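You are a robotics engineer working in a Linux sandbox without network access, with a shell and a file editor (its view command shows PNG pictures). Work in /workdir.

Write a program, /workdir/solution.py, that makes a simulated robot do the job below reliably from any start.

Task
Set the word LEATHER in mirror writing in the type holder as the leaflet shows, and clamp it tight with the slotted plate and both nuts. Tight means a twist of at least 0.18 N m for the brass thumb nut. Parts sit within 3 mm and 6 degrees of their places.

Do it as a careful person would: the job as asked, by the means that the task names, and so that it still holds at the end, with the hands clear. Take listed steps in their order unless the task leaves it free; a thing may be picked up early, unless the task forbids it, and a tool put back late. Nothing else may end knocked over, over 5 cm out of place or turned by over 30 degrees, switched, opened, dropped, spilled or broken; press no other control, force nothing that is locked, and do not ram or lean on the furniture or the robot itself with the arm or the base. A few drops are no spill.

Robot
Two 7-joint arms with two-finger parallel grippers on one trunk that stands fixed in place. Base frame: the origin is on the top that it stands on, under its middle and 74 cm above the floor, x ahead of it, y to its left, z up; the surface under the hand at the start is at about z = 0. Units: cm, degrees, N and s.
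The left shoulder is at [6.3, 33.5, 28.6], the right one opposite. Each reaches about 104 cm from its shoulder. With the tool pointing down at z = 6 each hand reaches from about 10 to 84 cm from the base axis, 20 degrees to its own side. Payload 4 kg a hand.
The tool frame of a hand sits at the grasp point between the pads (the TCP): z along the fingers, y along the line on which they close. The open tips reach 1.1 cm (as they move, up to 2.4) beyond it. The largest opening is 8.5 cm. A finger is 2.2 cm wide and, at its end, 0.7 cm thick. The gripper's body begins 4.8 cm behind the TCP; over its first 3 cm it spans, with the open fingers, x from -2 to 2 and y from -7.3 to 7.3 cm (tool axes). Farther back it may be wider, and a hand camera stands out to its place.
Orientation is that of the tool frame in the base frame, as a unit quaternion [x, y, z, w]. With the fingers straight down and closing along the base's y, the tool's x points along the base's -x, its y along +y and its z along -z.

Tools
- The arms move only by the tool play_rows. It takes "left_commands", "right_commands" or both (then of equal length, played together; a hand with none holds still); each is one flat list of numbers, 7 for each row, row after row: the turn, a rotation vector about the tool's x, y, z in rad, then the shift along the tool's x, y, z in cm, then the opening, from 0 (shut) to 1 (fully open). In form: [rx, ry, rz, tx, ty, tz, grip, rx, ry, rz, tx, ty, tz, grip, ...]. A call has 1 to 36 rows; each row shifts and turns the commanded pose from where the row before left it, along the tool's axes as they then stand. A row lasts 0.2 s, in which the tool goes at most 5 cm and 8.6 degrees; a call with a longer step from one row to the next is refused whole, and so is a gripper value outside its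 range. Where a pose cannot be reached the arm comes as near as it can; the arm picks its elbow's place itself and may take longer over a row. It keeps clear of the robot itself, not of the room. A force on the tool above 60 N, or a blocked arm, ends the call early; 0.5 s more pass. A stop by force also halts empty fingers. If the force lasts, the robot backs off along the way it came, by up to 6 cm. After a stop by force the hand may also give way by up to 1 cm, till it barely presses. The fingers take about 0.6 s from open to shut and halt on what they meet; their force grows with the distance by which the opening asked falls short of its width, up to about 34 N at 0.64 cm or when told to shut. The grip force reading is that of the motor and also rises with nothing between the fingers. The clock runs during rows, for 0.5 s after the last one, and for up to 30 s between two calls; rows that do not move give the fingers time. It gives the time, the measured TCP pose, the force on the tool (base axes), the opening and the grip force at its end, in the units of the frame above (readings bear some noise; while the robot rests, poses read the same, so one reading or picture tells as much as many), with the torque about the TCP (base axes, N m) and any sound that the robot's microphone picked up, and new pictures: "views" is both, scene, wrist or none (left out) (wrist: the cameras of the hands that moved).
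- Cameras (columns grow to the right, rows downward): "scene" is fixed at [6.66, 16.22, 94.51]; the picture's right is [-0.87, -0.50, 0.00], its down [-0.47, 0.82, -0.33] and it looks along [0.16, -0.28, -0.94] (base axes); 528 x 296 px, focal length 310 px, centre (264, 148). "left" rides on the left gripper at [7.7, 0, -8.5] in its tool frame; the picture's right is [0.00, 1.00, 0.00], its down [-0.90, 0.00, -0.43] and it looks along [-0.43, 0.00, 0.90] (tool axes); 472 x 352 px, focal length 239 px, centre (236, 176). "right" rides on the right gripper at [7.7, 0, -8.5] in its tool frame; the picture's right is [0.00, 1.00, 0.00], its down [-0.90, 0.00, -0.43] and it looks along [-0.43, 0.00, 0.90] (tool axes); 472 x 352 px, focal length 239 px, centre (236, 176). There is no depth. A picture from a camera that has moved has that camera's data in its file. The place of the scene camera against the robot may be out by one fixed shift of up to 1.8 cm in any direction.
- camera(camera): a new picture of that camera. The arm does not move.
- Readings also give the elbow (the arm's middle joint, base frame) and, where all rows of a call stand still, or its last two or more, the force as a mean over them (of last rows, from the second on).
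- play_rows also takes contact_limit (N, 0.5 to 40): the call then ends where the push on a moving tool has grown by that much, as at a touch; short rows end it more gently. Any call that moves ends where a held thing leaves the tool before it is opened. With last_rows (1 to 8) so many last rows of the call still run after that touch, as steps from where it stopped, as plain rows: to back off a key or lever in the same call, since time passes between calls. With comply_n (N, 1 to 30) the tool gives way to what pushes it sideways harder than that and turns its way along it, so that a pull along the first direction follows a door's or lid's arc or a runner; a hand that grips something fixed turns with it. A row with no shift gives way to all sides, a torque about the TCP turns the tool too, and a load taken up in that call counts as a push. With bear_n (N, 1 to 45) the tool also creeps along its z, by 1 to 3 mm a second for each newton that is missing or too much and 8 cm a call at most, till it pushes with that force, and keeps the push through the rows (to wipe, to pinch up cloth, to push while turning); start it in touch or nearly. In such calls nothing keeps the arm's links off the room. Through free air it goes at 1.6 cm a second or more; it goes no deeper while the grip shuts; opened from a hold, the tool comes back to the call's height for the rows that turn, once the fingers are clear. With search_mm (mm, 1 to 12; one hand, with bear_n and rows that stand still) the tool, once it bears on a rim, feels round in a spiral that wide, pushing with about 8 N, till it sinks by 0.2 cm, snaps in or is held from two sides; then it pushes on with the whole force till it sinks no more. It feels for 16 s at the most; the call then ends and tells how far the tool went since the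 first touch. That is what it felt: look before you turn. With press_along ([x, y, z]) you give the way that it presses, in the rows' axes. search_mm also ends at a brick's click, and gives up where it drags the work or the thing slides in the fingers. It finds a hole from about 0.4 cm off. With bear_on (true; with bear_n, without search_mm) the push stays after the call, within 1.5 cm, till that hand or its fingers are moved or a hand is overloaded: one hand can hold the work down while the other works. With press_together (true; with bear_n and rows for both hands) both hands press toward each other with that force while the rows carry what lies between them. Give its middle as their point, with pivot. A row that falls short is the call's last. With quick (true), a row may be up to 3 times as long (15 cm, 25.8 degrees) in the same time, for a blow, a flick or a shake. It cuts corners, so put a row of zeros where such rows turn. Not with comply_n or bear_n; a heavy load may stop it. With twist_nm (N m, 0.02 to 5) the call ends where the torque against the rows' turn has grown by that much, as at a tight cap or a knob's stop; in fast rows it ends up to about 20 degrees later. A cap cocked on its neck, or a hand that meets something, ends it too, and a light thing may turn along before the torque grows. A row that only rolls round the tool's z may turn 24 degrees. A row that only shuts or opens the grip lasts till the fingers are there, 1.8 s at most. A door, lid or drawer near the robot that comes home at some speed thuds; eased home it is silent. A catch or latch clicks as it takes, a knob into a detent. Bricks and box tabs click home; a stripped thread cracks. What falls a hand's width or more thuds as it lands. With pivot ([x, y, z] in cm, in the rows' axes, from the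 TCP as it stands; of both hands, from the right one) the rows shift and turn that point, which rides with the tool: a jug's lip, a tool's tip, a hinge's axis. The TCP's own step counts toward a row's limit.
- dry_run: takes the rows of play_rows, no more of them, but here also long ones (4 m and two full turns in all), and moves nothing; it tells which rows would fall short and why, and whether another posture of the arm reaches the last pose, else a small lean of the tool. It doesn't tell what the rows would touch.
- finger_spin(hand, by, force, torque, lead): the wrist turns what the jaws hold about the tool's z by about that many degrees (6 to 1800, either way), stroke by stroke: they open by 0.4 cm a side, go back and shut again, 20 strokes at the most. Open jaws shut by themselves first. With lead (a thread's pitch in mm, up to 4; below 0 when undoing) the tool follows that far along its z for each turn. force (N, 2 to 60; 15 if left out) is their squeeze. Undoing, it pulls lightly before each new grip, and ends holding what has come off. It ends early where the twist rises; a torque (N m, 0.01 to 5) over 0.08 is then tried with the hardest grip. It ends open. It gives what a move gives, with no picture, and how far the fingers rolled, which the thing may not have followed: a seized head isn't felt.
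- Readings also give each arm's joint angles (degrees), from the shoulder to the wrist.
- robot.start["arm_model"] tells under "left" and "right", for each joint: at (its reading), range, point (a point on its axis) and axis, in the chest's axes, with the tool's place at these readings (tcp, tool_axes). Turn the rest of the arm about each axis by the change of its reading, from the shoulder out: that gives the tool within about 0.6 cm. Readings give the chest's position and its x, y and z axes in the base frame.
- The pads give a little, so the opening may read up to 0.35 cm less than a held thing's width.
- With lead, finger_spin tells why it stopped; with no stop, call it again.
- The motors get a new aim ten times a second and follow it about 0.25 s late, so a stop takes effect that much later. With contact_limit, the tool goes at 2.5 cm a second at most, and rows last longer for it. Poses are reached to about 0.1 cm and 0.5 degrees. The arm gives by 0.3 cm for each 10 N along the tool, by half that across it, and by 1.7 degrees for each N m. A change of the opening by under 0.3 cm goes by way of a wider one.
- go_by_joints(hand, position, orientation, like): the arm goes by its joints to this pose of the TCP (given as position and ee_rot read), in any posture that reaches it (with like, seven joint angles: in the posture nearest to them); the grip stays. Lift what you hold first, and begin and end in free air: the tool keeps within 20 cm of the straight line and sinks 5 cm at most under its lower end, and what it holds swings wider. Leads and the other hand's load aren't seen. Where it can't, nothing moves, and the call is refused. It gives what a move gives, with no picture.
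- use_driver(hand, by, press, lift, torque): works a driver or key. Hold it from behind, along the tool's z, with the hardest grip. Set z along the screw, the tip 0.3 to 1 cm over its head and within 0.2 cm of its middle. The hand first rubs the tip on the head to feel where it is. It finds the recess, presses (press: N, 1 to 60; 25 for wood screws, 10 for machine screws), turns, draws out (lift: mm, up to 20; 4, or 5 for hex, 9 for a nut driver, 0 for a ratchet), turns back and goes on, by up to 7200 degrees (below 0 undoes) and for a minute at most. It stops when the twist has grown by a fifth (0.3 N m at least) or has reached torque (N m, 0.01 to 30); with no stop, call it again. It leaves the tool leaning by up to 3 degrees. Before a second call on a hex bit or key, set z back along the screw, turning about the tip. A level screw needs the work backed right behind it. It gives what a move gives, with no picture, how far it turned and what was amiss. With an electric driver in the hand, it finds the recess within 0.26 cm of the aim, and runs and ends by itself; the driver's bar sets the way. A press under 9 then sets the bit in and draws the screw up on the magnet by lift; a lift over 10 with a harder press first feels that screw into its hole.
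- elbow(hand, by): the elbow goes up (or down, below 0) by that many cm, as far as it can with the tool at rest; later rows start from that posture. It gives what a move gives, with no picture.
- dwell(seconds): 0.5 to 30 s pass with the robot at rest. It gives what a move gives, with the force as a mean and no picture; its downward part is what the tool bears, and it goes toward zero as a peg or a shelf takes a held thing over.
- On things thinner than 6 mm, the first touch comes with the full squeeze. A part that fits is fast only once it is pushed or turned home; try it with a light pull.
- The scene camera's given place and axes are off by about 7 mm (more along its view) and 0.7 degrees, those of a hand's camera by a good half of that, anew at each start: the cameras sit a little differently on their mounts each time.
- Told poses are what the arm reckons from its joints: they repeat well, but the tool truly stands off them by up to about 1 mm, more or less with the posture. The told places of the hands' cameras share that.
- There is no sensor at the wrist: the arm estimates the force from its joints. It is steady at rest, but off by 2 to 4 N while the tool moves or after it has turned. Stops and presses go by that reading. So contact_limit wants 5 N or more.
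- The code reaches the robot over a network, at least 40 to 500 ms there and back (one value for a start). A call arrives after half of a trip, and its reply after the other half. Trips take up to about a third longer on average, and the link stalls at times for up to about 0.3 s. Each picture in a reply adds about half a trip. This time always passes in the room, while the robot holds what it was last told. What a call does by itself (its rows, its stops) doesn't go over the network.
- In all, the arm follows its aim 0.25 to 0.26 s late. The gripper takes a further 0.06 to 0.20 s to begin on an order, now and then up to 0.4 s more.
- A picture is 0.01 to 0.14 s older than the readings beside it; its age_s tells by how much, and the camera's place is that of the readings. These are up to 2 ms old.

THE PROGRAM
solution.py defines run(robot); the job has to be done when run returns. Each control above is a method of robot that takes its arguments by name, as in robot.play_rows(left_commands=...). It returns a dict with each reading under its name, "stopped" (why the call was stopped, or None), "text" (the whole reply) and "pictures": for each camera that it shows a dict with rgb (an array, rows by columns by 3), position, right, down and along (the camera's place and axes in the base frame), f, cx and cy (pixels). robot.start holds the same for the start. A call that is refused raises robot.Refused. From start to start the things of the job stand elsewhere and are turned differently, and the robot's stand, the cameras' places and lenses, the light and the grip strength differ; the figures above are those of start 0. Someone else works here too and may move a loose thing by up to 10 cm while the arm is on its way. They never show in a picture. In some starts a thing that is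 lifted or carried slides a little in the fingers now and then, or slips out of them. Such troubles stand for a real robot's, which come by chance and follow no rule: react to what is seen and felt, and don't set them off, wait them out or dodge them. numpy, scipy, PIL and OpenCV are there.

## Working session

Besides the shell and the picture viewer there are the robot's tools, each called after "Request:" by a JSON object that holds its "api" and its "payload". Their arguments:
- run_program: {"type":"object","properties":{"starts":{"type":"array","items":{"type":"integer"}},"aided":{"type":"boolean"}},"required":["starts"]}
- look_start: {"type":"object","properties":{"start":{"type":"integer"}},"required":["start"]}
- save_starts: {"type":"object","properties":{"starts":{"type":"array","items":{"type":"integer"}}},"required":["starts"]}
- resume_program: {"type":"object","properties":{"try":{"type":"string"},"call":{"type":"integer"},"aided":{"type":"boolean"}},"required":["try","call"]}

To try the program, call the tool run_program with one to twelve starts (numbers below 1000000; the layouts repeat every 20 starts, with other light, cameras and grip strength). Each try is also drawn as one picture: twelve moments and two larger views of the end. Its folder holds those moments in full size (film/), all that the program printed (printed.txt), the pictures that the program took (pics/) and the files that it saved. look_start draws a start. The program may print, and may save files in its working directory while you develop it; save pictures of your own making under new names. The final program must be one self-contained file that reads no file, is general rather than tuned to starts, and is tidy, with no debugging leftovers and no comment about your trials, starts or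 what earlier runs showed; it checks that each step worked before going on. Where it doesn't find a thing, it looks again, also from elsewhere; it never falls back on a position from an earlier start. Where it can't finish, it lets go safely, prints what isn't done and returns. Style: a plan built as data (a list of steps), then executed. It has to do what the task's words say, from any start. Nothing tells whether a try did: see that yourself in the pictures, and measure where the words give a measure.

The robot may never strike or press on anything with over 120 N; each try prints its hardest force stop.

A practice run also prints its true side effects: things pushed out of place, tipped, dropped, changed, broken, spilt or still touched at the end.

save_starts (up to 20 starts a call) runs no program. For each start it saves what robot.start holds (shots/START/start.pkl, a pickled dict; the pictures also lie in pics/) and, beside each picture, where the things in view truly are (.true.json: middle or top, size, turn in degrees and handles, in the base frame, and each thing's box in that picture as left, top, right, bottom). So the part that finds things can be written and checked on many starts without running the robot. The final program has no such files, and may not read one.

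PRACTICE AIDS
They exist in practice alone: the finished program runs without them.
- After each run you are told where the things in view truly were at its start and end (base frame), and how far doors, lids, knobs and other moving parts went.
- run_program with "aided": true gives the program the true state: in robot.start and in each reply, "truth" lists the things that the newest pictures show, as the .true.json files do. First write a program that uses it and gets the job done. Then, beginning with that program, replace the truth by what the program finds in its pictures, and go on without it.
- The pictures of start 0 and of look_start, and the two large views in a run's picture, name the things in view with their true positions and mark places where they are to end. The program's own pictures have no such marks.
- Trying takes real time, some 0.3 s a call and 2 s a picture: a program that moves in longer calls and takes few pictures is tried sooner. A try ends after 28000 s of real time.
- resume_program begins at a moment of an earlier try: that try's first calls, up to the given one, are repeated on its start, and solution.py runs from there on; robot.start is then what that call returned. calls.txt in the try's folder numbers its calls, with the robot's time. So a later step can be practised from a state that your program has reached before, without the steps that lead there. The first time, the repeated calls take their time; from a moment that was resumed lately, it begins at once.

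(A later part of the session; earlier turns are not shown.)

```bash
cd /workdir; cat src/c_vision.py
```

```text
# --------------------------------------------------------------------------------- vision

class Camera:
    """What is learnt about a hand camera: how it sits on its mount, and the table's hue in it."""

    def __init__(self):
        self.mount = np.eye(4)
        self.table_hue = None


def sample(image, pixels):
    shape = pixels.shape[:-1]
    table = pixels.reshape(shape[0], -1, 2).astype(np.float32)
    return cv2.remap(image, table, None, cv2.INTER_LINEAR).reshape(shape + image.shape[2:])


def fill(image, pixels, value):
    hull = cv2.convexHull(np.round(np.clip(pixels, -20000, 20000) * 16).astype(np.int32))
    cv2.fillConvexPoly(image, hull, value, shift=4)


class View:
    """A hand camera's picture. Hue is the pair log(R/G), log(G/B), which shade does not alter."""

    def __init__(self, picture, camera, opening):
        axes = np.c_[picture["right"], picture["down"], picture["along"]]
        self.told = shift(*picture["position"]) @ turn(*angles(axes))
        self.tool = self.told @ inv(CAMERA)
        self.camera, self.focal = camera, picture["f"]
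        self.centre = np.array([picture["cx"], picture["cy"]]) - 0.5
        self.rgb = picture["rgb"].astype(np.float32)
        self.light = self.rgb[..., :2].mean(2)
        self.clear = np.pad(np.ones_like(self.light[3:-3, 3:-3]), 3)
        self.blank(self.clear, [one.at(self.tool) for one in finger_boxes(opening)], 0.12)
        logs = np.log(cv2.GaussianBlur(self.rgb, (0, 0), 0.7) + 8)
        self.hue = logs[..., :2] - logs[..., 1:]
        self.usual_hue = np.median(self.hue[self.light > np.median(self.light)], axis=0)

    @property
    def pose(self):
        return self.told @ self.camera.mount

    @property
    def eye(self):
        return self.pose[:3, 3]

    def tint(self):
        """The hue against the table's."""
        table = self.usual_hue if self.camera.table_hue is None else self.camera.table_hue
        return (self.hue - table) * self.clear[..., None]

    @cached_property
    def brass(self):
        """From 0 to 1: brass is yellower than wood and stronger in colour than the table."""
        red, yellow = np.moveaxis(self.tint(), 2, 0)
        sure = np.minimum((yellow - 1.4 * red - 0.02) / 0.1, (yellow - 0.08) / 0.2)
        return np.clip(np.minimum(sure, (self.light - 12) / 10), 0, 1)

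    @cached_property
    def bare_table(self):
        tint = cv2.blur(self.tint(), (3, 3))
        return (abs(tint).max(2) < 0.05) * self.clear

    def pixels(self, local):
        return local[..., :2] / np.maximum(local[..., 2:], 0.1) * self.focal + self.centre

    def project(self, points):
        return self.pixels(put(inv(self.pose), points))

    def rays(self, pixels):
        rays = np.c_[(pixels - self.centre) / self.focal, np.ones(len(pixels))] @ self.pose[:3, :3].T
        return rays / norm(rays, axis=1, keepdims=True)

    def at(self, image, points):
        return sample(image, self.project(points))

    def blank(self, image, boxes, margin):
        """Wipe the boxes out of one of this view's images."""
        for one in boxes:
            local = put(inv(self.pose), surface([Box(one.pose, one.half + margin)], 5))
            if (local[:, 2] > 1).any():
                fill(image, self.pixels(local[local[:, 2] > 1]), 0)

    def without(self, boxes):
        """This view with no edges to be looked for where the boxes show."""
        view = copy(self)
        view.clear = self.clear.copy()
        view.blank(view.clear, boxes, 0.15)
        return view

    def shows(self, point, size=1.0):
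        return self.at(self.clear, point + SIGNS * size).min() > 0.99


def hunt(view, image, patterns, step, centre, radius, yaws):
    """Correlate level patterns with the picture round a point.

    Gives (score, pose, name) for each pattern at each yaw, the best first.
    """
    margin = max(max(pattern.shape) for pattern in patterns.values()) * step / 2
    points = grid(radius + margin, radius + margin, step)
    size, poses = len(points), [flat(*centre, yaw) for yaw in yaws]
    stack = np.vstack([sample(image, view.pixels(put(inv(view.pose) @ p, points))) for p in poses])
    stack += np.random.default_rng(0).normal(0, 0.05 * stack.std() + 1e-3, stack.shape)
    found = []
    for name, pattern in patterns.items():
        scores = cv2.matchTemplate(stack, pattern.astype(np.float32), cv2.TM_CCOEFF_NORMED)
        y, x = ((np.arange(size - n + 1) + (n - size) / 2) * step for n in pattern.shape[:2])
        for index, pose in enumerate(poses):
            score = np.where(np.hypot(x, y[:, None]) > radius, -1, scores[index * size:][:len(y)])
            row, column = np.unravel_index(score.argmax(), score.shape)
            found.append((score[row, column], pose @ shift(x[column], y[row]), name))
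    return sorted(found, key=itemgetter(0), reverse=True)


def find_edges(image, pixels, normals, reach, least):
    """How far along each normal the nearest clear edge lies, and whether there is one."""
    steps = np.arange(-reach - 1, reach + 1.01, 0.25)
    along = np.array([[-1], [0], [1]]) * (normals[:, ::-1] * (1, -1))[:, None, None]
    profile = sample(image, pixels[:, None, None] + along
                     + steps[:, None, None] * normals[:, None, None]).mean(2)
    slope, steps = norm(profile[:, 4:] - profile[:, :-4], axis=2), steps[2:-2]
    peaks = np.pad(slope[:, 1:-1] >= np.maximum(slope[:, 2:], slope[:, :-2]), ((0, 0), (1, 1)))
    worth = np.minimum(slope, 4 * least + 0.2 * slope) * np.exp(-0.5 * (steps / reach) ** 2)
    best = (worth * peaks).argmax(1)
    top = slope[np.arange(len(best)), best]
    weight = np.maximum(slope - 0.4 * top[:, None], 0) * (abs(steps - steps[best, None]) < 1.01)
    return weight @ steps / (weight.sum(1) + 1e-9), (best > 0) & (top > least)


def fit_outline(views, outline, pose, doubt, reaches=(6, 4, 3, 2, 1.5), mount_doubt=1e-6):
    """Pull an outline on to the pictures' edges: by hue from afar, by brightness at the last.

    Gives the pose and the share of the outline that lies on edges. With a mount_doubt, the
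    camera's place on its mount is corrected along with the pose.
    """
    doubt, state = np.r_[doubt, [mount_doubt] * 6], np.zeros(12)

    def seen(view, state):
        return inv(view.pose @ nudge(state[6:])) @ pose @ nudge(state)

    for reach in reaches:
        slopes, misses, total = [], [], 0
        for view in views:
            now = seen(view, state)
            edges = outline(inv(now)[:3, 3])
            edges = edges[sample(view.clear, view.pixels(put(now, edges[:, :3]))) > 0.99]
            if not len(edges):
                continue
            points = edges[:, :3]
            pixels = view.pixels(put(now, points))
            along = view.pixels(put(now, points + 0.01 * edges[:, 3:])) - pixels + 1e-9
            normals = along[:, ::-1] * (-1, 1) / norm(along, axis=1, keepdims=True)
            image, least = (view.hue, 0.025) if reach > 2.5 else (view.rgb, 8)
            miss, good = find_edges(image, pixels, normals, reach, least)
            moved = [view.pixels(put(seen(view, state + step), points)) for step in np.eye(12) / 1e3]
            slopes += list(1e3 * ((moved - pixels) * normals).sum(2).T[good])
            misses += list(miss[good])
            total += len(edges)
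        if len(misses) < 20:
            return pose, 0.0
        slopes, misses, change = np.array(slopes), np.array(misses), np.zeros(12)
        for scale in (1, 0.7, 0.5, 0.35, 0.25, 0.25):
            weighted = slopes.T / (1 + ((slopes @ change - misses) / (scale * reach)) ** 2) ** 2
            change = np.linalg.solve(weighted @ slopes + np.diag(doubt ** -2.0),
                                     weighted @ misses - state / doubt ** 2)
        state += change
    views[0].camera.mount = views[0].camera.mount @ nudge(state[6:])
    return pose @ nudge(state), (abs(slopes @ change - misses) < 0.8).sum() / total


def glyph_misfit(view, letter, top):
    """A function of the face's pose: what its glyph, unevenly lit, leaves unexplained there."""
    half, eye = np.array([FONT[letter][0] / 2, 0.9, 1]), put(inv(top), view.eye)
    slant, blur = -RELIEF * eye * (1, 1, 0) / max(eye[2], 1), 0.8 * norm(eye) / view.focal
    points = grid(*half[:2] + 0.1, 0.06).reshape(-1, 3)
    points = points[(abs(points + slant) < half - 0.04).all(1) | (ink(letter, points, 0.1) > 0.8)]
    bright = ink(letter, points, blur)
    bright = (bright + np.maximum(bright, ink(letter, points + 0.75 * slant, blur))) / 2
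    basis = np.c_[np.ones(len(points)), bright, bright[:, None] * points[:, :2]]
    solver = np.linalg.solve(basis.T @ basis + np.diag([0, 0, 0.02, 0.02]) * len(points), basis.T)

    def misfit(pose):
        light = np.sqrt(view.at(view.light, put(pose, points)))
        light = (light - light.mean()) / (norm(light - light.mean()) + 1e-6)
        gains = solver @ light
        return light - basis @ gains if gains[1] > 0.01 else np.ones(len(light)) / np.sqrt(len(light))

    return misfit


def fit_glyph(views, letter, pose, doubt):
    """Lay a type's glyph on to the pictures. Gives the pose and the poorest correlation."""
    top, doubt, state = pose @ shift(z=TYPE_HEIGHT), np.array(doubt, float), np.zeros(6)
    misfits = [glyph_misfit(view, letter, top) for view in views]

    def misses(state):
        return 40 * np.hstack([misfit(top @ nudge(state)) for misfit in misfits])

    for _ in range(10):
        slopes = np.array([(misses(state + step) - misses(state - step)) / (2 * step.max())
                           for step in np.diag([0.02, 0.02, 0.02, 1.5, 1.5, 1.5])])
        state -= np.linalg.solve(slopes @ slopes.T + np.diag(doubt ** -2),
                                 slopes @ misses(state) + state / doubt ** 2)
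    top = top @ nudge(state)
    worst = max(norm(misfit(top)) for misfit in misfits)
    return top @ shift(z=-TYPE_HEIGHT), np.sqrt(max(1 - worst ** 2, 0))


def hunt_tops(view, kinds, top, radius, yaws):
    halves = {kind: (0.85, 0.85) if kind == NUT else (FONT[kind][0] / 2 - 0.03, 0.85) for kind in kinds}
    patterns = {kind: ink(kind, grid(*half, 0.1), 0.1) for kind, half in halves.items()}
    return hunt(view, np.sqrt(view.light), patterns, 0.1, top, radius, yaws)


def brass_match(view, centre):
    """A function of a part: the share of the brass round this point that its shape explains."""
    reach = int(3.2 * view.focal / put(inv(view.pose), centre)[2])
    middle = view.project(centre)
    brass = sample(view.brass, middle + grid(reach, reach, 0.5)[..., :2])
    total = (brass ** 2).sum() + 0.05 * brass.size

    def match(part):
        shape = np.zeros_like(brass)
        corners = [2 * (view.project(one.corners()) - middle + reach) for one in part.boxes()]
        for pixels in corners:
            fill(shape, pixels, 1)
        if part.kind in FONT and (view.eye - part.pose[:3, 3]) @ part.pose[:3, 2] > TYPE_HEIGHT:
            fill(shape, corners[0][1::2], 0.3)
        return 1 - cv2.norm(brass, shape) ** 2 / total

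    return match


def read_type(view, top, radius):
    """The standing type whose glyph lies near this point, or None if no reading stands out."""
    def differ(a, b):
        return a.kind != b.kind or abs(wrap(heading(a.pose) - heading(b.pose), PERIOD[a.kind])) > 35

    tried, readings, outline = [], [], brass_match(view, top)
    for score, pose, letter in hunt_tops(view, FONT, top, radius, range(0, 360, 10)):
        guess = Part(letter, pose @ shift(z=-TYPE_HEIGHT))
        if score > 0.55 and len(tried) < 8 and all(differ(guess, other) for other in tried):
            tried.append(guess)
            pose, match = fit_glyph([view], letter, guess.pose, (0.3, 0.3, 0.1, 0.01, 0.01, 10))
            part = Part(letter, pose, norm(view.eye - top))
            readings.append((match + 0.5 * outline(part), match, part))
    if not readings:
        return None
    worth, match, part = max(readings, key=itemgetter(0))
    rival = max((reading[0] for reading in readings if differ(reading[2], part)), default=0)
    return part if match > 0.9 and worth > rival + 0.04 else None


def read_nut(view, top, radius):
    """The flat nut whose bore lies near this point, or None."""
    score, pose, _ = hunt_tops(view, [NUT], top, radius, [0])[0]
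    if score < 0.75:
        return None
    pose, share = fit_outline([view], nut_outline, pose @ shift(z=-NUT_HEIGHT),
                              (0.3, 0.3, 0.2, 0.01, 0.01, 0.01), (2.5, 2, 1.5))
    return Part(NUT, pose, norm(view.eye - top)) if share > 0.5 else None


def refit(views, part, doubt, tries=((0, 0, 0),)):
    """The part's pose as the pictures show it, starting from each of some shifts, or None."""
    fits = []
    for offset in tries:
        pose = shift(*offset) @ part.pose
        if part.kind == PLATE:
            fits.append(fit_outline(views, plate_outline, pose, doubt, (2.5, 2.5, 2, 1.5)))
        elif part.kind == NUT:
            fits.append(fit_outline(views, nut_outline, pose, (*doubt[:5], 0.01), (4, 2.5, 2, 1.5)))
        else:
            fits.append(fit_glyph(views, part.kind, pose, doubt))
    pose, match = max(fits, key=itemgetter(1))
    return pose if match > {PLATE: 0.55, NUT: 0.45}.get(part.kind, 0.82) else None


def brass_spots(view, known=(), height=1.2):
    """Where the picture shows brass besides the known boxes: points at about a part's height."""
    brass = (view.brass > 0.5).astype(np.uint8)
    joined = cv2.morphologyEx(brass, cv2.MORPH_CLOSE, np.ones((5, 5)))
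    view.blank(joined, known, 0.35)
    _, _, stats, middles = cv2.connectedComponentsWithStats(joined)
    spots = []
    for area, ray in zip(stats[1:, cv2.CC_STAT_AREA], view.rays(middles[1:])):
        if ray[2] < -0.55:
            distance = (height - view.eye[2]) / ray[2]
            if area * (distance * (ray @ view.pose[:3, 2]) / view.focal) ** 2 > 0.8:
                spots.append(view.eye + distance * ray)
    return spots


def climb(worth, part, sizes):
    """Shift and turn a part about its middle, in steps of these sizes, while its worth grows."""
    best = worth(part)
    for size in sizes:
        for step in np.vstack([np.eye(6), -np.eye(6)]) * size * (1, 1, 1, 30, 30, 30):
            moved = Part(part.kind, shift(*part.middle) @ nudge(step) @ shift(*-part.middle) @ part.pose)
            value = worth(moved)
            if value > best:
                best, part = value, moved
    return best, part


def fit_fallen(views, centre, kinds):
    """The toppled type or nut that explains the brass round this point in all pictures, or None."""
    matches = [brass_match(view, centre) for view in views]

    def worth(part):
        return np.mean([match(part) for match in matches])

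    def centred(kind, pose, point):
        return Part(kind, shift(*point - Part(kind, pose).middle) @ pose)

    letters = sorted(set(kinds) & set(FONT))
    attitudes = [("T", pose) for pose in (turn(), turn(y=90), turn(x=98), turn(y=180)) if letters]
    attitudes += [(NUT, turn()), (NUT, turn(y=90))]
    fits = []
    for kind, attitude in attitudes:
        guesses = [centred(kind, turn(z=yaw) @ attitude, centre) for yaw in range(0, 360, 15)]
        fits += [climb(worth, max(guesses[at:at + 12], key=worth), (0.3, 0.2, 0.1)) for at in (0, 12)]
    fits = [climb(worth, centred(kind, part.pose, part.middle), (0.1, 0.1, 0.05, 0.05))
            for _, part in sorted(fits, key=itemgetter(0))[-2:]
            for kind in ([NUT] if part.kind == NUT else letters)]
    value, part = max(fits, key=itemgetter(0))
    return Part(part.kind, part.pose, norm(views[0].eye - centre)) if value > 0.8 else None


def paint(points, *layers):
    """A picture of boxes from above: each layer is a box and its tint."""
    image = np.zeros(points.shape[:2] + (2,))
    for one, tint in layers:
        image[one.distance(points + (0, 0, one.pose[2, 3])) < 0] = tint
    return cv2.GaussianBlur(image, (0, 0), 0.7)


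STEEL_TINT, RED_TINT, WOOD_TINT = (-0.08, -0.2), (0.3, -0.1), (0.3, 0.3)


def hunt_shape(view, layers, height, yaws, centre=None, radius=45, hide=()):
    """Where a large flat shape best fits the picture's tints: (score, pose of its top)."""
    tint = np.clip(cv2.GaussianBlur(view.tint(), (0, 0), 1), -0.3, 0.3)
    view.blank(tint, hide, 0)
    centre = view.tool[:2, 3] if centre is None else centre[:2]
    pattern = paint(grid(*np.max([one.half[:2] for one, _ in layers], axis=0) + 2, 0.4), *layers)
    return hunt(view, tint, {None: pattern}, 0.4, (*centre, height), radius, yaws)[0][:2]


def find_holder(view):
    layers = [(one, STEEL_TINT) for one in HOLDER] + [(RED_BAR, RED_TINT)]
    score, pose = hunt_shape(view, layers, 1.5, range(0, 360, 6))
    pose, share = fit_outline([view], holder_outline, pose @ shift(z=-1.5), (1, 1, 0.5, 0.3, 0.3, 4))
    return flat(*pose[:2, 3], 0, heading(pose)) if score > 0.6 and share > 0.6 else None


def find_board(view, centre):
    score, pose = hunt_shape(view, [(BOARD, WOOD_TINT)], 1, range(0, 180, 4), centre, 25)
    pose, share = fit_outline([view], lambda eye: silhouette([BOARD], eye), pose @ shift(z=-1),
                              (1, 1, 0.05, 0.1, 0.1, 4))
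    return BOARD.at(pose) if score > 0.6 and share > 0.6 else None


def find_plate(view, hide, centre=None, radius=45):
    layers = [(solids(PLATE)[0], STEEL_TINT), (box(*SLOT, 1), (0.1, 0.1))]
    hide = list(hide)
    for _ in range(2):
        score, pose = hunt_shape(view, layers, 1.5, range(0, 180, 4), centre, radius, hide)
        if score < 0.4:
            break
        fitted, share = fit_outline([view], plate_outline, pose @ shift(z=-PLATE_HEIGHT),
                                    (1, 1, 0.7, 0.5, 0.5, 4), (10, 6, 4, 3, 2, 1.5))
        if share > 0.7 and -0.7 < fitted[2, 3] < 4:
            return Part(PLATE, fitted, norm(view.eye - fitted[:3, 3]))
        hide.append(solids(PLATE)[0].at(pose))
    return None


def meeting(eyes, rays):
    """The point nearest to all rays, and its largest distance from one."""
    across = np.array([np.eye(3) - np.outer(ray, ray) for ray in rays])
    point = np.linalg.lstsq(across.sum(0), np.einsum("nij,nj->i", across, eyes), rcond=None)[0]
    return point, max(norm(a @ (point - eye)) for a, eye in zip(across, eyes))


def find_leaflet(views):
    """The leaning leaflet as a box, from the print that shows in several pictures, or None."""
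    sift, marks, points = cv2.SIFT_create(contrastThreshold=0.02), [], []
    for view in views:
        keys, looks = sift.detectAndCompute(view.light.astype(np.uint8), view.clear.astype(np.uint8))
        if len(keys) > 1:
            marks.append((view.eye, view.rays(np.array([key.pt for key in keys])), looks))
    for (eye_a, rays_a, looks_a), (eye_b, rays_b, looks_b) in combinations(marks, 2):
        for best, second in cv2.BFMatcher().knnMatch(looks_a, looks_b, k=2):
            a, b = rays_a[best.queryIdx], rays_b[best.trainIdx]
            if best.distance < 0.8 * second.distance and a @ b < 0.99:
                point, miss = meeting([eye_a, eye_b], [a, b])
                if miss < 0.15 and 3.5 < point[2] < 30:
                    points.append(point)
    if len(points) < 20:
        return None
    points, chance, on_sheet = np.array(points), np.random.default_rng(0), []
    for _ in range(500):
        a, b, c = chance.choice(points, 3, replace=False)
        normal = np.cross(b - a, c - a)
        near = points[abs((points - a) @ normal) < 0.3 * norm(normal)]
        if abs(normal[2]) < 0.8 * norm(normal) and len(near) > len(on_sheet):
            on_sheet = near
    if len(on_sheet) < 20:
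        return None
    middle = on_sheet.mean(0)
    normal = np.linalg.svd(on_sheet - middle, full_matrices=False)[2][2]
    normal *= np.sign(normal @ (views[0].eye - middle))
    level = np.cross((0, 0, 1), normal) / norm(normal[:2])
    up = np.cross(normal, level)
    pose = shift(*middle - up * middle[2] / up[2])
    pose[:3, :3] = np.c_[level, up, normal]
    ends, tables = [], [view.bare_table for view in views]
    for way, start in zip((-1, 1), np.percentile((on_sheet - middle) @ level, (5, 95))):
        x = start + way * np.arange(0, 40, 0.5)
        probes = put(pose, [[(a, height, 0) for height in (1, 2, 3, 4)] for a in x])
        beyond = np.any([view.at(t, probes).min(1) > 0.9 for view, t in zip(views, tables)], axis=0)
        ends.append(x[beyond.argmax() if beyond.any() else -1])
    return box(ends, (0, 31), (-3, 0.3)).at(pose)
```

```bash
cd /workdir; cat src/d_arm.py src/e_bench.py
```

```text
# ----------------------------------------------------------------------------------- arms

class Trouble(Exception):
    """A step went wrong in a way that another attempt may put right."""


class Arm:
    """One arm: its kinematics, its moves, its camera and what it holds."""

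    def __init__(self, robot, hand):
        model, chest = robot.start["arm_model"][hand], np.array(robot.start["chest position"])
        self.robot, self.hand, self.reply = robot, hand, robot.start
        self.points, self.axes = model["point"] + chest, np.array(model["axis"])
        self.rest, self.limits = np.array(model["at"]), np.array(model["range"])
        self.tool = nudge(np.r_[model["tcp"] + chest, angles(np.transpose(model["tool_axes"]))])
        self.foot, self.side = self.points[0], np.sign(self.points[0][1])
        self.park = flat(52, 30 * self.side, 60, 180 - 4 * self.side) @ turn(y=45) @ DOWN
        self.parked = next(self.postures(self.park))
        self.parked_links = self.links(self.parked)
        self.camera, self.holder = Camera(), None
        self.aim, self.opening, self.load = self.measured(), WIDE_OPEN, None

    def reading(self, name):
        return np.array(self.reply[f"{self.hand}_{name}"], float)

    def measured(self):
        rotation = Rotation.from_quat(self.reading("ee_rot")).as_rotvec(degrees=True)
        return nudge(np.r_[self.reading("position"), rotation])

    @property
    def joints(self):
        return self.reading("joint angles")

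    @property
    def width(self):
        return round(float(self.reading("grip_width")), 1)

    def bulk(self):
        """Points all over the hand and what it holds, in the tool's frame."""
        held = [surface(self.load.boxes(), 1.5)] if self.load else []
        return np.vstack([hand_points(self.width)] + held)

    def chain(self, joints):
        """The tool's pose, and a point and the axis of each joint."""
        pose, points, axes = np.eye(4), [], []
        for point, axis, angle in zip(self.points, self.axes, joints - self.rest):
            points.append(put(pose, point))
            axes.append(pose[:3, :3] @ axis)
            hinge = turn(*axis * angle)
            hinge[:3, 3] = point - hinge[:3, :3] @ point
            pose = pose @ hinge
        return pose @ self.tool, np.array(points), np.array(axes)

    def links(self, joints):
        """Points along the middle of the arm, from the shoulder to the fingers."""
        tool, points, _ = self.chain(joints)
        ends = [points[1], points[3], points[5], tool[:3, 3]]
        return np.vstack([np.linspace(a, b, 10) for a, b in zip(ends, ends[1:])])

    def solve(self, pose, joints):
        """Joint angles for the pose, found from these with the third one kept, or None."""
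        joints, free = np.array(joints, float), [0, 1, 3, 4, 5, 6]
        for _ in range(25):
            tool, points, axes = self.chain(joints)
            miss = np.r_[pose[:3, 3] - tool[:3, 3], angles(pose @ inv(tool)) / 2]
            if norm(miss) < 0.05:
                return wrap(joints)
            slopes = np.c_[np.radians(np.cross(axes, tool[:3, 3] - points)), axes / 2][free]
            step = np.linalg.solve(slopes @ slopes.T + np.eye(6) / 1e4, slopes @ miss)
            joints[free] += step * min(1, 30 / abs(step).max())
        return None

    def postures(self, pose):
        """Joint angles that reach the pose with ease: elbow up, then swung away from the mast."""
        x, y, _ = put(pose, (0, 0, -31)) - self.foot
        bearing, sense = np.degrees(np.arctan2(y, x)), self.axes[0][2]
        joints = np.array([sense * bearing, 20, 0, 100, 0, 60, sense * wrap(heading(pose) - bearing)])
        for swing in (0, -25, -50):
            joints = self.solve(pose, np.r_[joints[:2], swing, joints[3:]])
            if joints is None:
                return
            spare = np.minimum(joints - self.limits[:, 0], self.limits[:, 1] - joints)
            if spare.min() > 9 and joints[3] > 25 and abs(joints[5]) > 10:
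                yield joints

    def call(self, name, **arguments):
        """Work a control. Gives why it stopped, if it did."""
        self.reply = getattr(self.robot, name)(**arguments)
        stopped = self.reply["stopped"] or ""
        if stopped or name == "finger_spin" or "bear_n" in arguments:
            self.aim = self.measured()
        if self.load and ("left the tool" in stopped or self.width < 0.6):
            kind, self.load = self.load.kind, None
            raise Trouble(f"the {kind} slipped out of the fingers")
        return stopped

    def play(self, poses, **options):
        for first in range(0, len(poses), 36):
            rows = []
            for pose in poses[first:first + 36]:
                step, self.aim = inv(self.aim) @ pose, pose
                rows += np.r_[np.radians(angles(step)), step[:3, 3], self.opening / WIDE_OPEN].tolist()
            stopped = self.call("play_rows", **{f"{self.hand}_commands": rows}, **options)
            if stopped:
                return stopped
        return ""

    def glide(self, goal, pace=1.5, **options):
        """Go straight to a pose that is turned little. A short last row lands it closely."""
        way = inv(self.aim) @ goal
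        way = np.r_[way[:3, 3], angles(way)]
        length = max(norm(way[:3]), norm(way[3:]) / 5, 0.01)
        shares = np.linspace(0, 1, int(length / pace) + 2)[1:]
        if min(length, pace) > 0.6:
            shares = np.r_[shares * (1 - 0.3 / length), 1]
        return self.play([self.aim @ nudge(way * share) for share in shares], **options)

    def feel(self, goal, pace=0.3, force=8):
        """Go slowly toward the pose. Gives whether a touch ended the move."""
        return bool(self.glide(goal, pace, contact_limit=force))

    def move(self, goal):
        self.arrive(goal, self.glide(goal))

    def rise(self, by):
        self.move(shift(z=by) @ self.aim)

    def swing(self, goal, joints):
        stopped = self.call("go_by_joints", hand=self.hand, position=goal[:3, 3].tolist(),
                            orientation=Rotation.from_matrix(goal[:3, :3]).as_quat().tolist(),
                            like=joints.tolist())
        self.arrive(goal, stopped)

    def arrive(self, goal, stopped):
        self.aim = self.measured()
        if stopped or norm(self.aim[:3, 3] - goal[:3, 3]) > 0.8:
            raise Trouble(f"the {self.hand} arm did not get where it was sent: {stopped or 'fell short'}")
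        self.aim = goal

    def grip(self, opening):
        if opening > 0:
            self.load = None
        if opening != self.opening:
            self.opening = opening
            self.play([self.aim])

    def spin(self, by, torque):
        """Screw a nut down. Gives whether it took the torque."""
        self.load = None
        stopped = self.call("finger_spin", hand=self.hand, by=by, force=15, torque=torque, lead=1)
        self.opening, self.rolled = self.width, abs(self.reply.get("fingers rolled", by))
        self.grip(max(self.width, 3.6))
        return "rose to the torque" in stopped

    def look(self):
        self.play([self.aim], views="wrist")
        pictures = self.reply["pictures"] or self.robot.camera(camera=self.hand)["pictures"]
        view = View(pictures[self.hand], self.camera, self.width)
        self.aim = view.tool
        return view


# ------------------------------------------------------------------------------ the bench

# Tool places for looking over the table: x, y, z, the way the camera faces, and its lift.
OVERVIEWS = [
    [(35, 10, 38, 270, 0), (36, 0, 38, 180, 0), (30, -10, 38, 90, 0), (28, -10, 38, 10, 15),
     (34, 12, 38, 0, 15)],
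    [(36, 26, 34, 0, 0), (38, -16, 34, 0, 0), (30, 22, 34, 90, 0), (24, 0, 34, 180, 0),
     (30, -16, 34, 250, 0)],
]
# Tool places for measuring the holder: X, Y, Z in its frame, and the way the camera faces.
HOLDER_VIEWS = [(-4, 2, 18, 0), (0, -7, 24, 70), (-2, 0, 11, 90), (4, -2, 18, 180), (2, 0, 11, 270)]
# Where a thing lies beside the tool when it is looked at closely.
NEAR_VIEWS = [(1.5, 5), (1.5, -5)]
PLATE_VIEWS = [(3, 6), (3, -6)]
SIDE_VIEWS = [(2, -11), (7.5, 0), (2, 11), (-8, 0)]
FREE_HEIGHT = 5.2


class Bench:
    """What is known of the things on the table, and how the arms get about among them."""

    def __init__(self, robot):
        self.robot = robot
        self.arm, self.idle = Arm(robot, "left"), Arm(robot, "right")
        self.holder = self.board = self.leaflet = None
        self.rest, self.loose, self.placed = [], [], {}
        self.overviews, self.last_views, self.taken_from = [], [], None

    # ---- room to move

    def tall_things(self):
        boxes = MAST + [box(5, 5, (0, 34)).at(shift(*arm.foot[:2])) for arm in (self.arm, self.idle)]
        if self.holder is not None:
            boxes += [box((45 * s, 90 * s), 90, (0, 30)).at(self.holder) for s in (-1, 1)]
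        return boxes + [self.leaflet] * bool(self.leaflet)

    def placed_boxes(self):
        return [one.at(self.holder) for part in self.placed.values() for one in part.boxes()]

    def fixtures(self):
        holder = [one.at(self.holder) for one in HOLDER + STUDS + [RED_BAR]]
        return holder + self.rest + [self.board] * bool(self.board)

    def low_things(self, but):
        loose = [one for part in self.loose if part is not but for one in part.boxes()]
        return self.fixtures() + self.placed_boxes() + loose

    def links_clear(self, arm, joints):
        other = self.idle if arm is self.arm else self.arm
        links = arm.links(joints)
        return (clearance(links, MAST + [self.leaflet] * bool(self.leaflet)) > 0
                and clearance(links[:20], MAST) > 7
                and norm(links[:, None] - other.parked_links, axis=2).min() > 13)

    def posture(self, arm, pose):
        return next((joints for joints in arm.postures(pose) if self.links_clear(arm, joints)), None)

    def effort(self, arm, pose, bulk):
        """How far the joints must turn to come down on this pose: inf if the arm cannot."""
        column = np.vstack([put(shift(z=z) @ pose, bulk) for z in (0, 3.5, 7)])
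        if clearance(column, self.tall_things()) < 0.3:
            return np.inf
        low, high = self.posture(arm, pose), self.posture(arm, shift(z=7) @ pose)
        return np.inf if low is None or high is None else abs(low - arm.joints).max()

    def way_clear(self, start, end):
        arm, bulk, tall = self.arm, self.arm.bulk(), self.tall_things()
        for joints in np.linspace(start, end, int(abs(end - start).max() / 4) + 3)[1:-1]:
            points = put(arm.chain(joints)[0], bulk)
            if (points[:, 2].min() < FREE_HEIGHT or clearance(points, tall) < 0.5
                    or not self.links_clear(arm, joints)):
                return False
        return True

    def travel(self, goal, detour=True):
        """Bring the tool over this pose, as low as is clear of everything on the way."""
        arm = self.arm
        for height in (6.5, 9, 13, 20, 30, 40):
            start, end = (shift(z=max(height - put(pose, arm.bulk())[:, 2].min(), 0)) @ pose
                          for pose in (arm.aim, goal))
            first, last = arm.solve(start, arm.joints), self.posture(arm, end)
            if first is None or last is None or not self.way_clear(first, last):
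                continue
            if start[2, 3] > arm.aim[2, 3] + 0.3:
                arm.move(start)
            with suppress(self.robot.Refused):
                return arm.swing(end, last)
        if not detour:
            raise Trouble(f"the {arm.hand} arm has no clear way")
        self.travel(flat(34, 4 * arm.side, 36, 130 * arm.side) @ DOWN, False)
        return self.travel(goal, False)

    def use(self, arm):
        """Make this arm the working one, and park the other."""
        if arm is not self.arm:
            self.travel(self.arm.park)
            self.arm, self.idle = arm, self.arm
        if arm.holder is None:
            self.calibrate()
        self.holder = arm.holder

    # ---- looking

    def look_from(self, pose):
        self.travel(pose)
        if self.arm.aim[2, 3] > pose[2, 3] + 0.5:
            self.arm.move(pose)
        self.arm.grip(WIDE_OPEN)
        return self.arm.look()

    def look_over(self, places):
        side = self.arm.side
        poses = [flat(x, y * side, z, yaw * side) @ turn(y=-lift) @ DOWN for x, y, z, yaw, lift in places]
        return [self.look_from(pose) for pose in poses
                if self.effort(self.arm, pose, hand_points(WIDE_OPEN)) < np.inf]

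    def look_at(self, point, offsets=NEAR_VIEWS, height=9.5):
        """At least two pictures of a point, with the hand turned as little as will do."""
        for lift, arm in product((0, 6, 12), (self.arm, self.idle)):
            for yaw in sorted(range(-180, 180, 20), key=abs):
                above = flat(*point[:2], point[2] + height + lift, heading(arm.aim @ DOWN) + yaw) @ DOWN
                poses = [above @ shift(-x, -y) for x, y in offsets]
                poses = [pose for pose in poses if self.effort(arm, pose, hand_points(WIDE_OPEN)) < 250]
                if len(poses) >= max(2, len(offsets) - 1):
                    self.use(arm)
                    return [self.masked(self.look_from(pose)) for pose in poses]
        return []

    def masked(self, view):
        """The view without the brass that is printed on the leaflet or already in the holder."""
        view.blank(view.brass, self.placed_boxes() + [self.leaflet] * bool(self.leaflet), 0.25)
        return view

    def calibrate(self, views=()):
        """Measure the holder and the camera's mount together, from all round."""
        arm, views = self.arm, list(views)
        for x, y, z, yaw in HOLDER_VIEWS:
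            poses = [self.holder @ flat(x * arm.side, y + out, z, 90 + yaw * arm.side) @ DOWN
                     for out in (0, 4, 8)]
            poses = [pose for pose in poses if self.effort(arm, pose, hand_points(WIDE_OPEN)) < np.inf]
            views += [self.look_from(pose) for pose in poses[:1]]
        holder, share = fit_outline(views, holder_outline, self.holder, (1, 1, 0.03, 0.03, 0.03, 3),
                                    (20, 14, 10, 6, 4, 3, 2, 1.5, 1.5), 0.4)
        if share < 0.6:
            arm.camera.mount = np.eye(4)
            raise Trouble("the pictures of the holder do not agree")
        ring = put(holder, circle((0, 0, 0), 1, 60)[:, :3] * (15, 6, 0))
        hues = [view.at(view.hue, ring)[view.at(view.clear, ring) > 0.99] for view in views]
        arm.camera.table_hue = np.median(np.vstack(hues), axis=0)
        self.holder = arm.holder = flat(*holder[:2, 3], 0, heading(holder))
        return views

    def sight_holder(self, views, hide=()):
        """The holder's pose as the arm reckons it in the posture of these pictures."""
        views = [view.without(self.placed_boxes() + list(hide)) for view in views]
        pose, share = fit_outline(views, holder_outline, self.holder,
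                                  (0.05, 0.05, 0.02, 0.01, 0.01, 0.2), (4, 2.5, 2, 1.5))
        return pose if share > 0.5 and apart(pose[:3, 3], self.holder[:3, 3]) < 0.35 else self.holder

    # ---- knowing where things are

    def floor_at(self, point):
        """The height at which a part would stand at this point."""
        for support, height in ((HOLDER[0].at(self.holder), 1.9), (self.board, 0.7)):
            if support and support.distance(np.r_[point[:2], 0.5]) < 0:
                return height
        return 0.0

    def read(self, view, point):
        """The standing type or flat nut that the view shows toward this point, or None."""
        def at(height):
            return view.eye + (point - view.eye) * (height - view.eye[2]) / (point[2] - view.eye[2])

        floor = self.floor_at(at(self.floor_at(point) + 1))
        x, y, _ = at(floor + 0.8)
        return (read_nut(view, np.r_[x, y, floor + NUT_HEIGHT], 1.2)
                or read_type(view, np.r_[x, y, floor + TYPE_HEIGHT], 1.4))

    def enter(self, part):
        """List a part, unless what stands there has been seen from nearer by."""
        twins = [other for other in self.loose if (other.kind == PLATE) == (part.kind == PLATE)
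                 and apart(other.middle, part.middle) < {PLATE: np.inf, SPOT: 2}.get(other.kind, 1.2)]
        if all(other.kind == SPOT or other.seen_from > part.seen_from for other in twins):
            self.loose = [other for other in self.loose if other not in twins] + [part]
            if part.kind == PLATE and abs(part.pose[2, 3] - 1.4) < 0.6 and lean(part.pose) < 2:
                stand = flat(*part.middle[:2], 0, heading(part.pose))
                if not self.floor_at(part.middle):
                    self.rest = [one.at(stand) for one in PLATE_REST]

    def note(self, view):
        """List the brass in a picture that the parts known so far do not explain."""
        def known(limit):
            return [one for part in self.loose if part.kind not in (SPOT, PLATE)
                    and part.seen_from < limit * norm(view.eye - part.middle) for one in part.boxes()]

        for point in brass_spots(view, known(1.2)):
            if norm(point - view.eye) < min(30, 1.35 * view.eye[2]) and view.shows(point, 1.3):
                part = self.read(view, point)
                if part:
                    self.enter(part)
        for point in brass_spots(view, known(np.inf)):
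            listed = any(apart(point, part.middle) < (2.5 if part.kind == SPOT else 1.5)
                         for part in self.loose if part.kind != PLATE)
            if not listed and point[0] > -5 and apart(point, self.holder[:3, 3]) < 48:
                self.loose.append(Part(SPOT, flat(*point[:2], self.floor_at(point))))

    def take_stock(self, views):
        self.overviews += views
        for view in sorted(views, key=lambda view: view.eye[2]):
            self.board = self.board or find_board(view, self.holder[:3, 3])
        for view in views:
            self.note(self.masked(view))
            if PLATE in self.missing() and not any(part.kind == PLATE for part in self.loose):
                plate = find_plate(view, [one.at(self.holder) for one in HOLDER])
                if plate:
                    self.enter(plate)

    def missing(self):
        return [seat.kind for seat in SEATS if seat not in self.placed]

    def settled(self, views, part):
        """The part measured from all views, or None. Only the plate is allowed a slope."""
        sight = (part.middle - views[0].eye) / (part.middle[2] - views[0].eye[2])
        tries = np.outer((-0.6, 0, 0.6, 1.2), sight)
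        if part.kind == PLATE:
            views = [view.without(self.placed_boxes()) for view in views]
            pose = refit(views, part, (0.5, 0.5, 0.5, 1, 4, 4), tries)
        else:
            pose = refit(views, part, (0.5, 0.5, 0.5, 0.01, 0.01, 8), tries)
        if pose is None:
            return None
        if abs(pose[2, 0]) < 0.02 and lean(pose) < 5:
            pose = flat(*pose[:2, 3], pose[2, 3] * (pose[2, 3] > 0.25), heading(pose))
        return Part(part.kind, pose, 0.0)

    def examine_plate(self, thing):
        views = self.look_at(thing.middle, PLATE_VIEWS, 16)
        plate = views and self.settled(views, thing)
        for hide, view in product(([one.at(self.holder) for one in HOLDER], []), views):
            if not plate:
                guess = find_plate(view, hide, thing.middle, 14)
                plate = guess and self.settled(views, guess)
        return plate, views

    def examine_brass(self, thing):
        point, views, sightings = thing.middle, [], []
        for offsets in (NEAR_VIEWS, SIDE_VIEWS):
            fresh = self.look_at(point, offsets)
            views += fresh
            part = fresh and thing.seen_from <= 1 and not thing.fallen and self.settled(fresh, thing)
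            if part and apart(part.middle, point) < 0.4 and self.floor_at(point):
                return part, views
            for view in fresh:
                spots = brass_spots(view, height=point[2])
                spot = min(spots + [point + (2.5, 0, 0)], key=lambda spot: apart(spot, point))
                seen = apart(spot, point) < 2.4
                sightings += [(view, spot)] * bool(seen)
                part = self.read(view, spot if seen else point)
                if part and clearance(part.middle, self.placed_boxes()) > 0:
                    part = self.settled([view] + [other for other in fresh if other is not view
                                                  and other.shows(part.middle)], part)
                    if part:
                        return part, views
            if not sightings:
                return None, views
        part = None
        if len(sightings) > 2:
            rays = [(spot - view.eye) / norm(spot - view.eye) for view, spot in sightings]
            centre, miss = meeting([view.eye for view, _ in sightings], rays)
            if miss < 1.5 and -0.5 < centre[2] < 6:
                part = fit_fallen([view for view, _ in sightings], centre, self.missing())
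        if part and (part.fallen or part.kind == NUT):
            return Part(part.kind, part.pose, 0.0), views
        return Part(STRANGER, flat(*sightings[0][1][:2], self.floor_at(point))), views

    def examine(self, thing):
        """Look closely where a thing was, and list what is there now."""
        point = thing.middle
        part, views = self.examine_plate(thing) if thing.kind == PLATE else self.examine_brass(thing)
        self.loose = [other for other in self.loose if other is not thing
                      and (other.kind != SPOT or apart(other.middle, point) > 4)]
        self.last_views = views
        for other in self.loose:
            other.seen_from = max(other.seen_from, 1.0)
        if part:
            self.enter(part)
        for view in views:
            self.note(view)
        return part

    def find(self, kind):
        """A freshly measured part of this kind, or else a fallen type, which may be the one."""
        for places in OVERVIEWS + [None]:
            for _ in range(20):
                ranks = [(rank, apart(part.middle, self.arm.aim[:3, 3]), part) for part in self.loose
                         for rank, fits in enumerate((part.kind == kind and not part.fallen,
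                                                      part.fallen and (part.kind in FONT) == (kind in FONT),
                                                      part.kind == SPOT))
                         if fits and (part.kind == PLATE) == (kind == PLATE)]
                if not ranks:
                    break
                part = self.examine(min(ranks, key=itemgetter(0, 1))[2])
                if part and (part.kind == kind or part.fallen and part.kind in FONT and kind in FONT):
                    return part
            if places:
                self.loose = self.loose if places is OVERVIEWS[0] else []
                self.take_stock(self.look_over(places))
        raise Trouble(f"no {kind} is to be seen")
```

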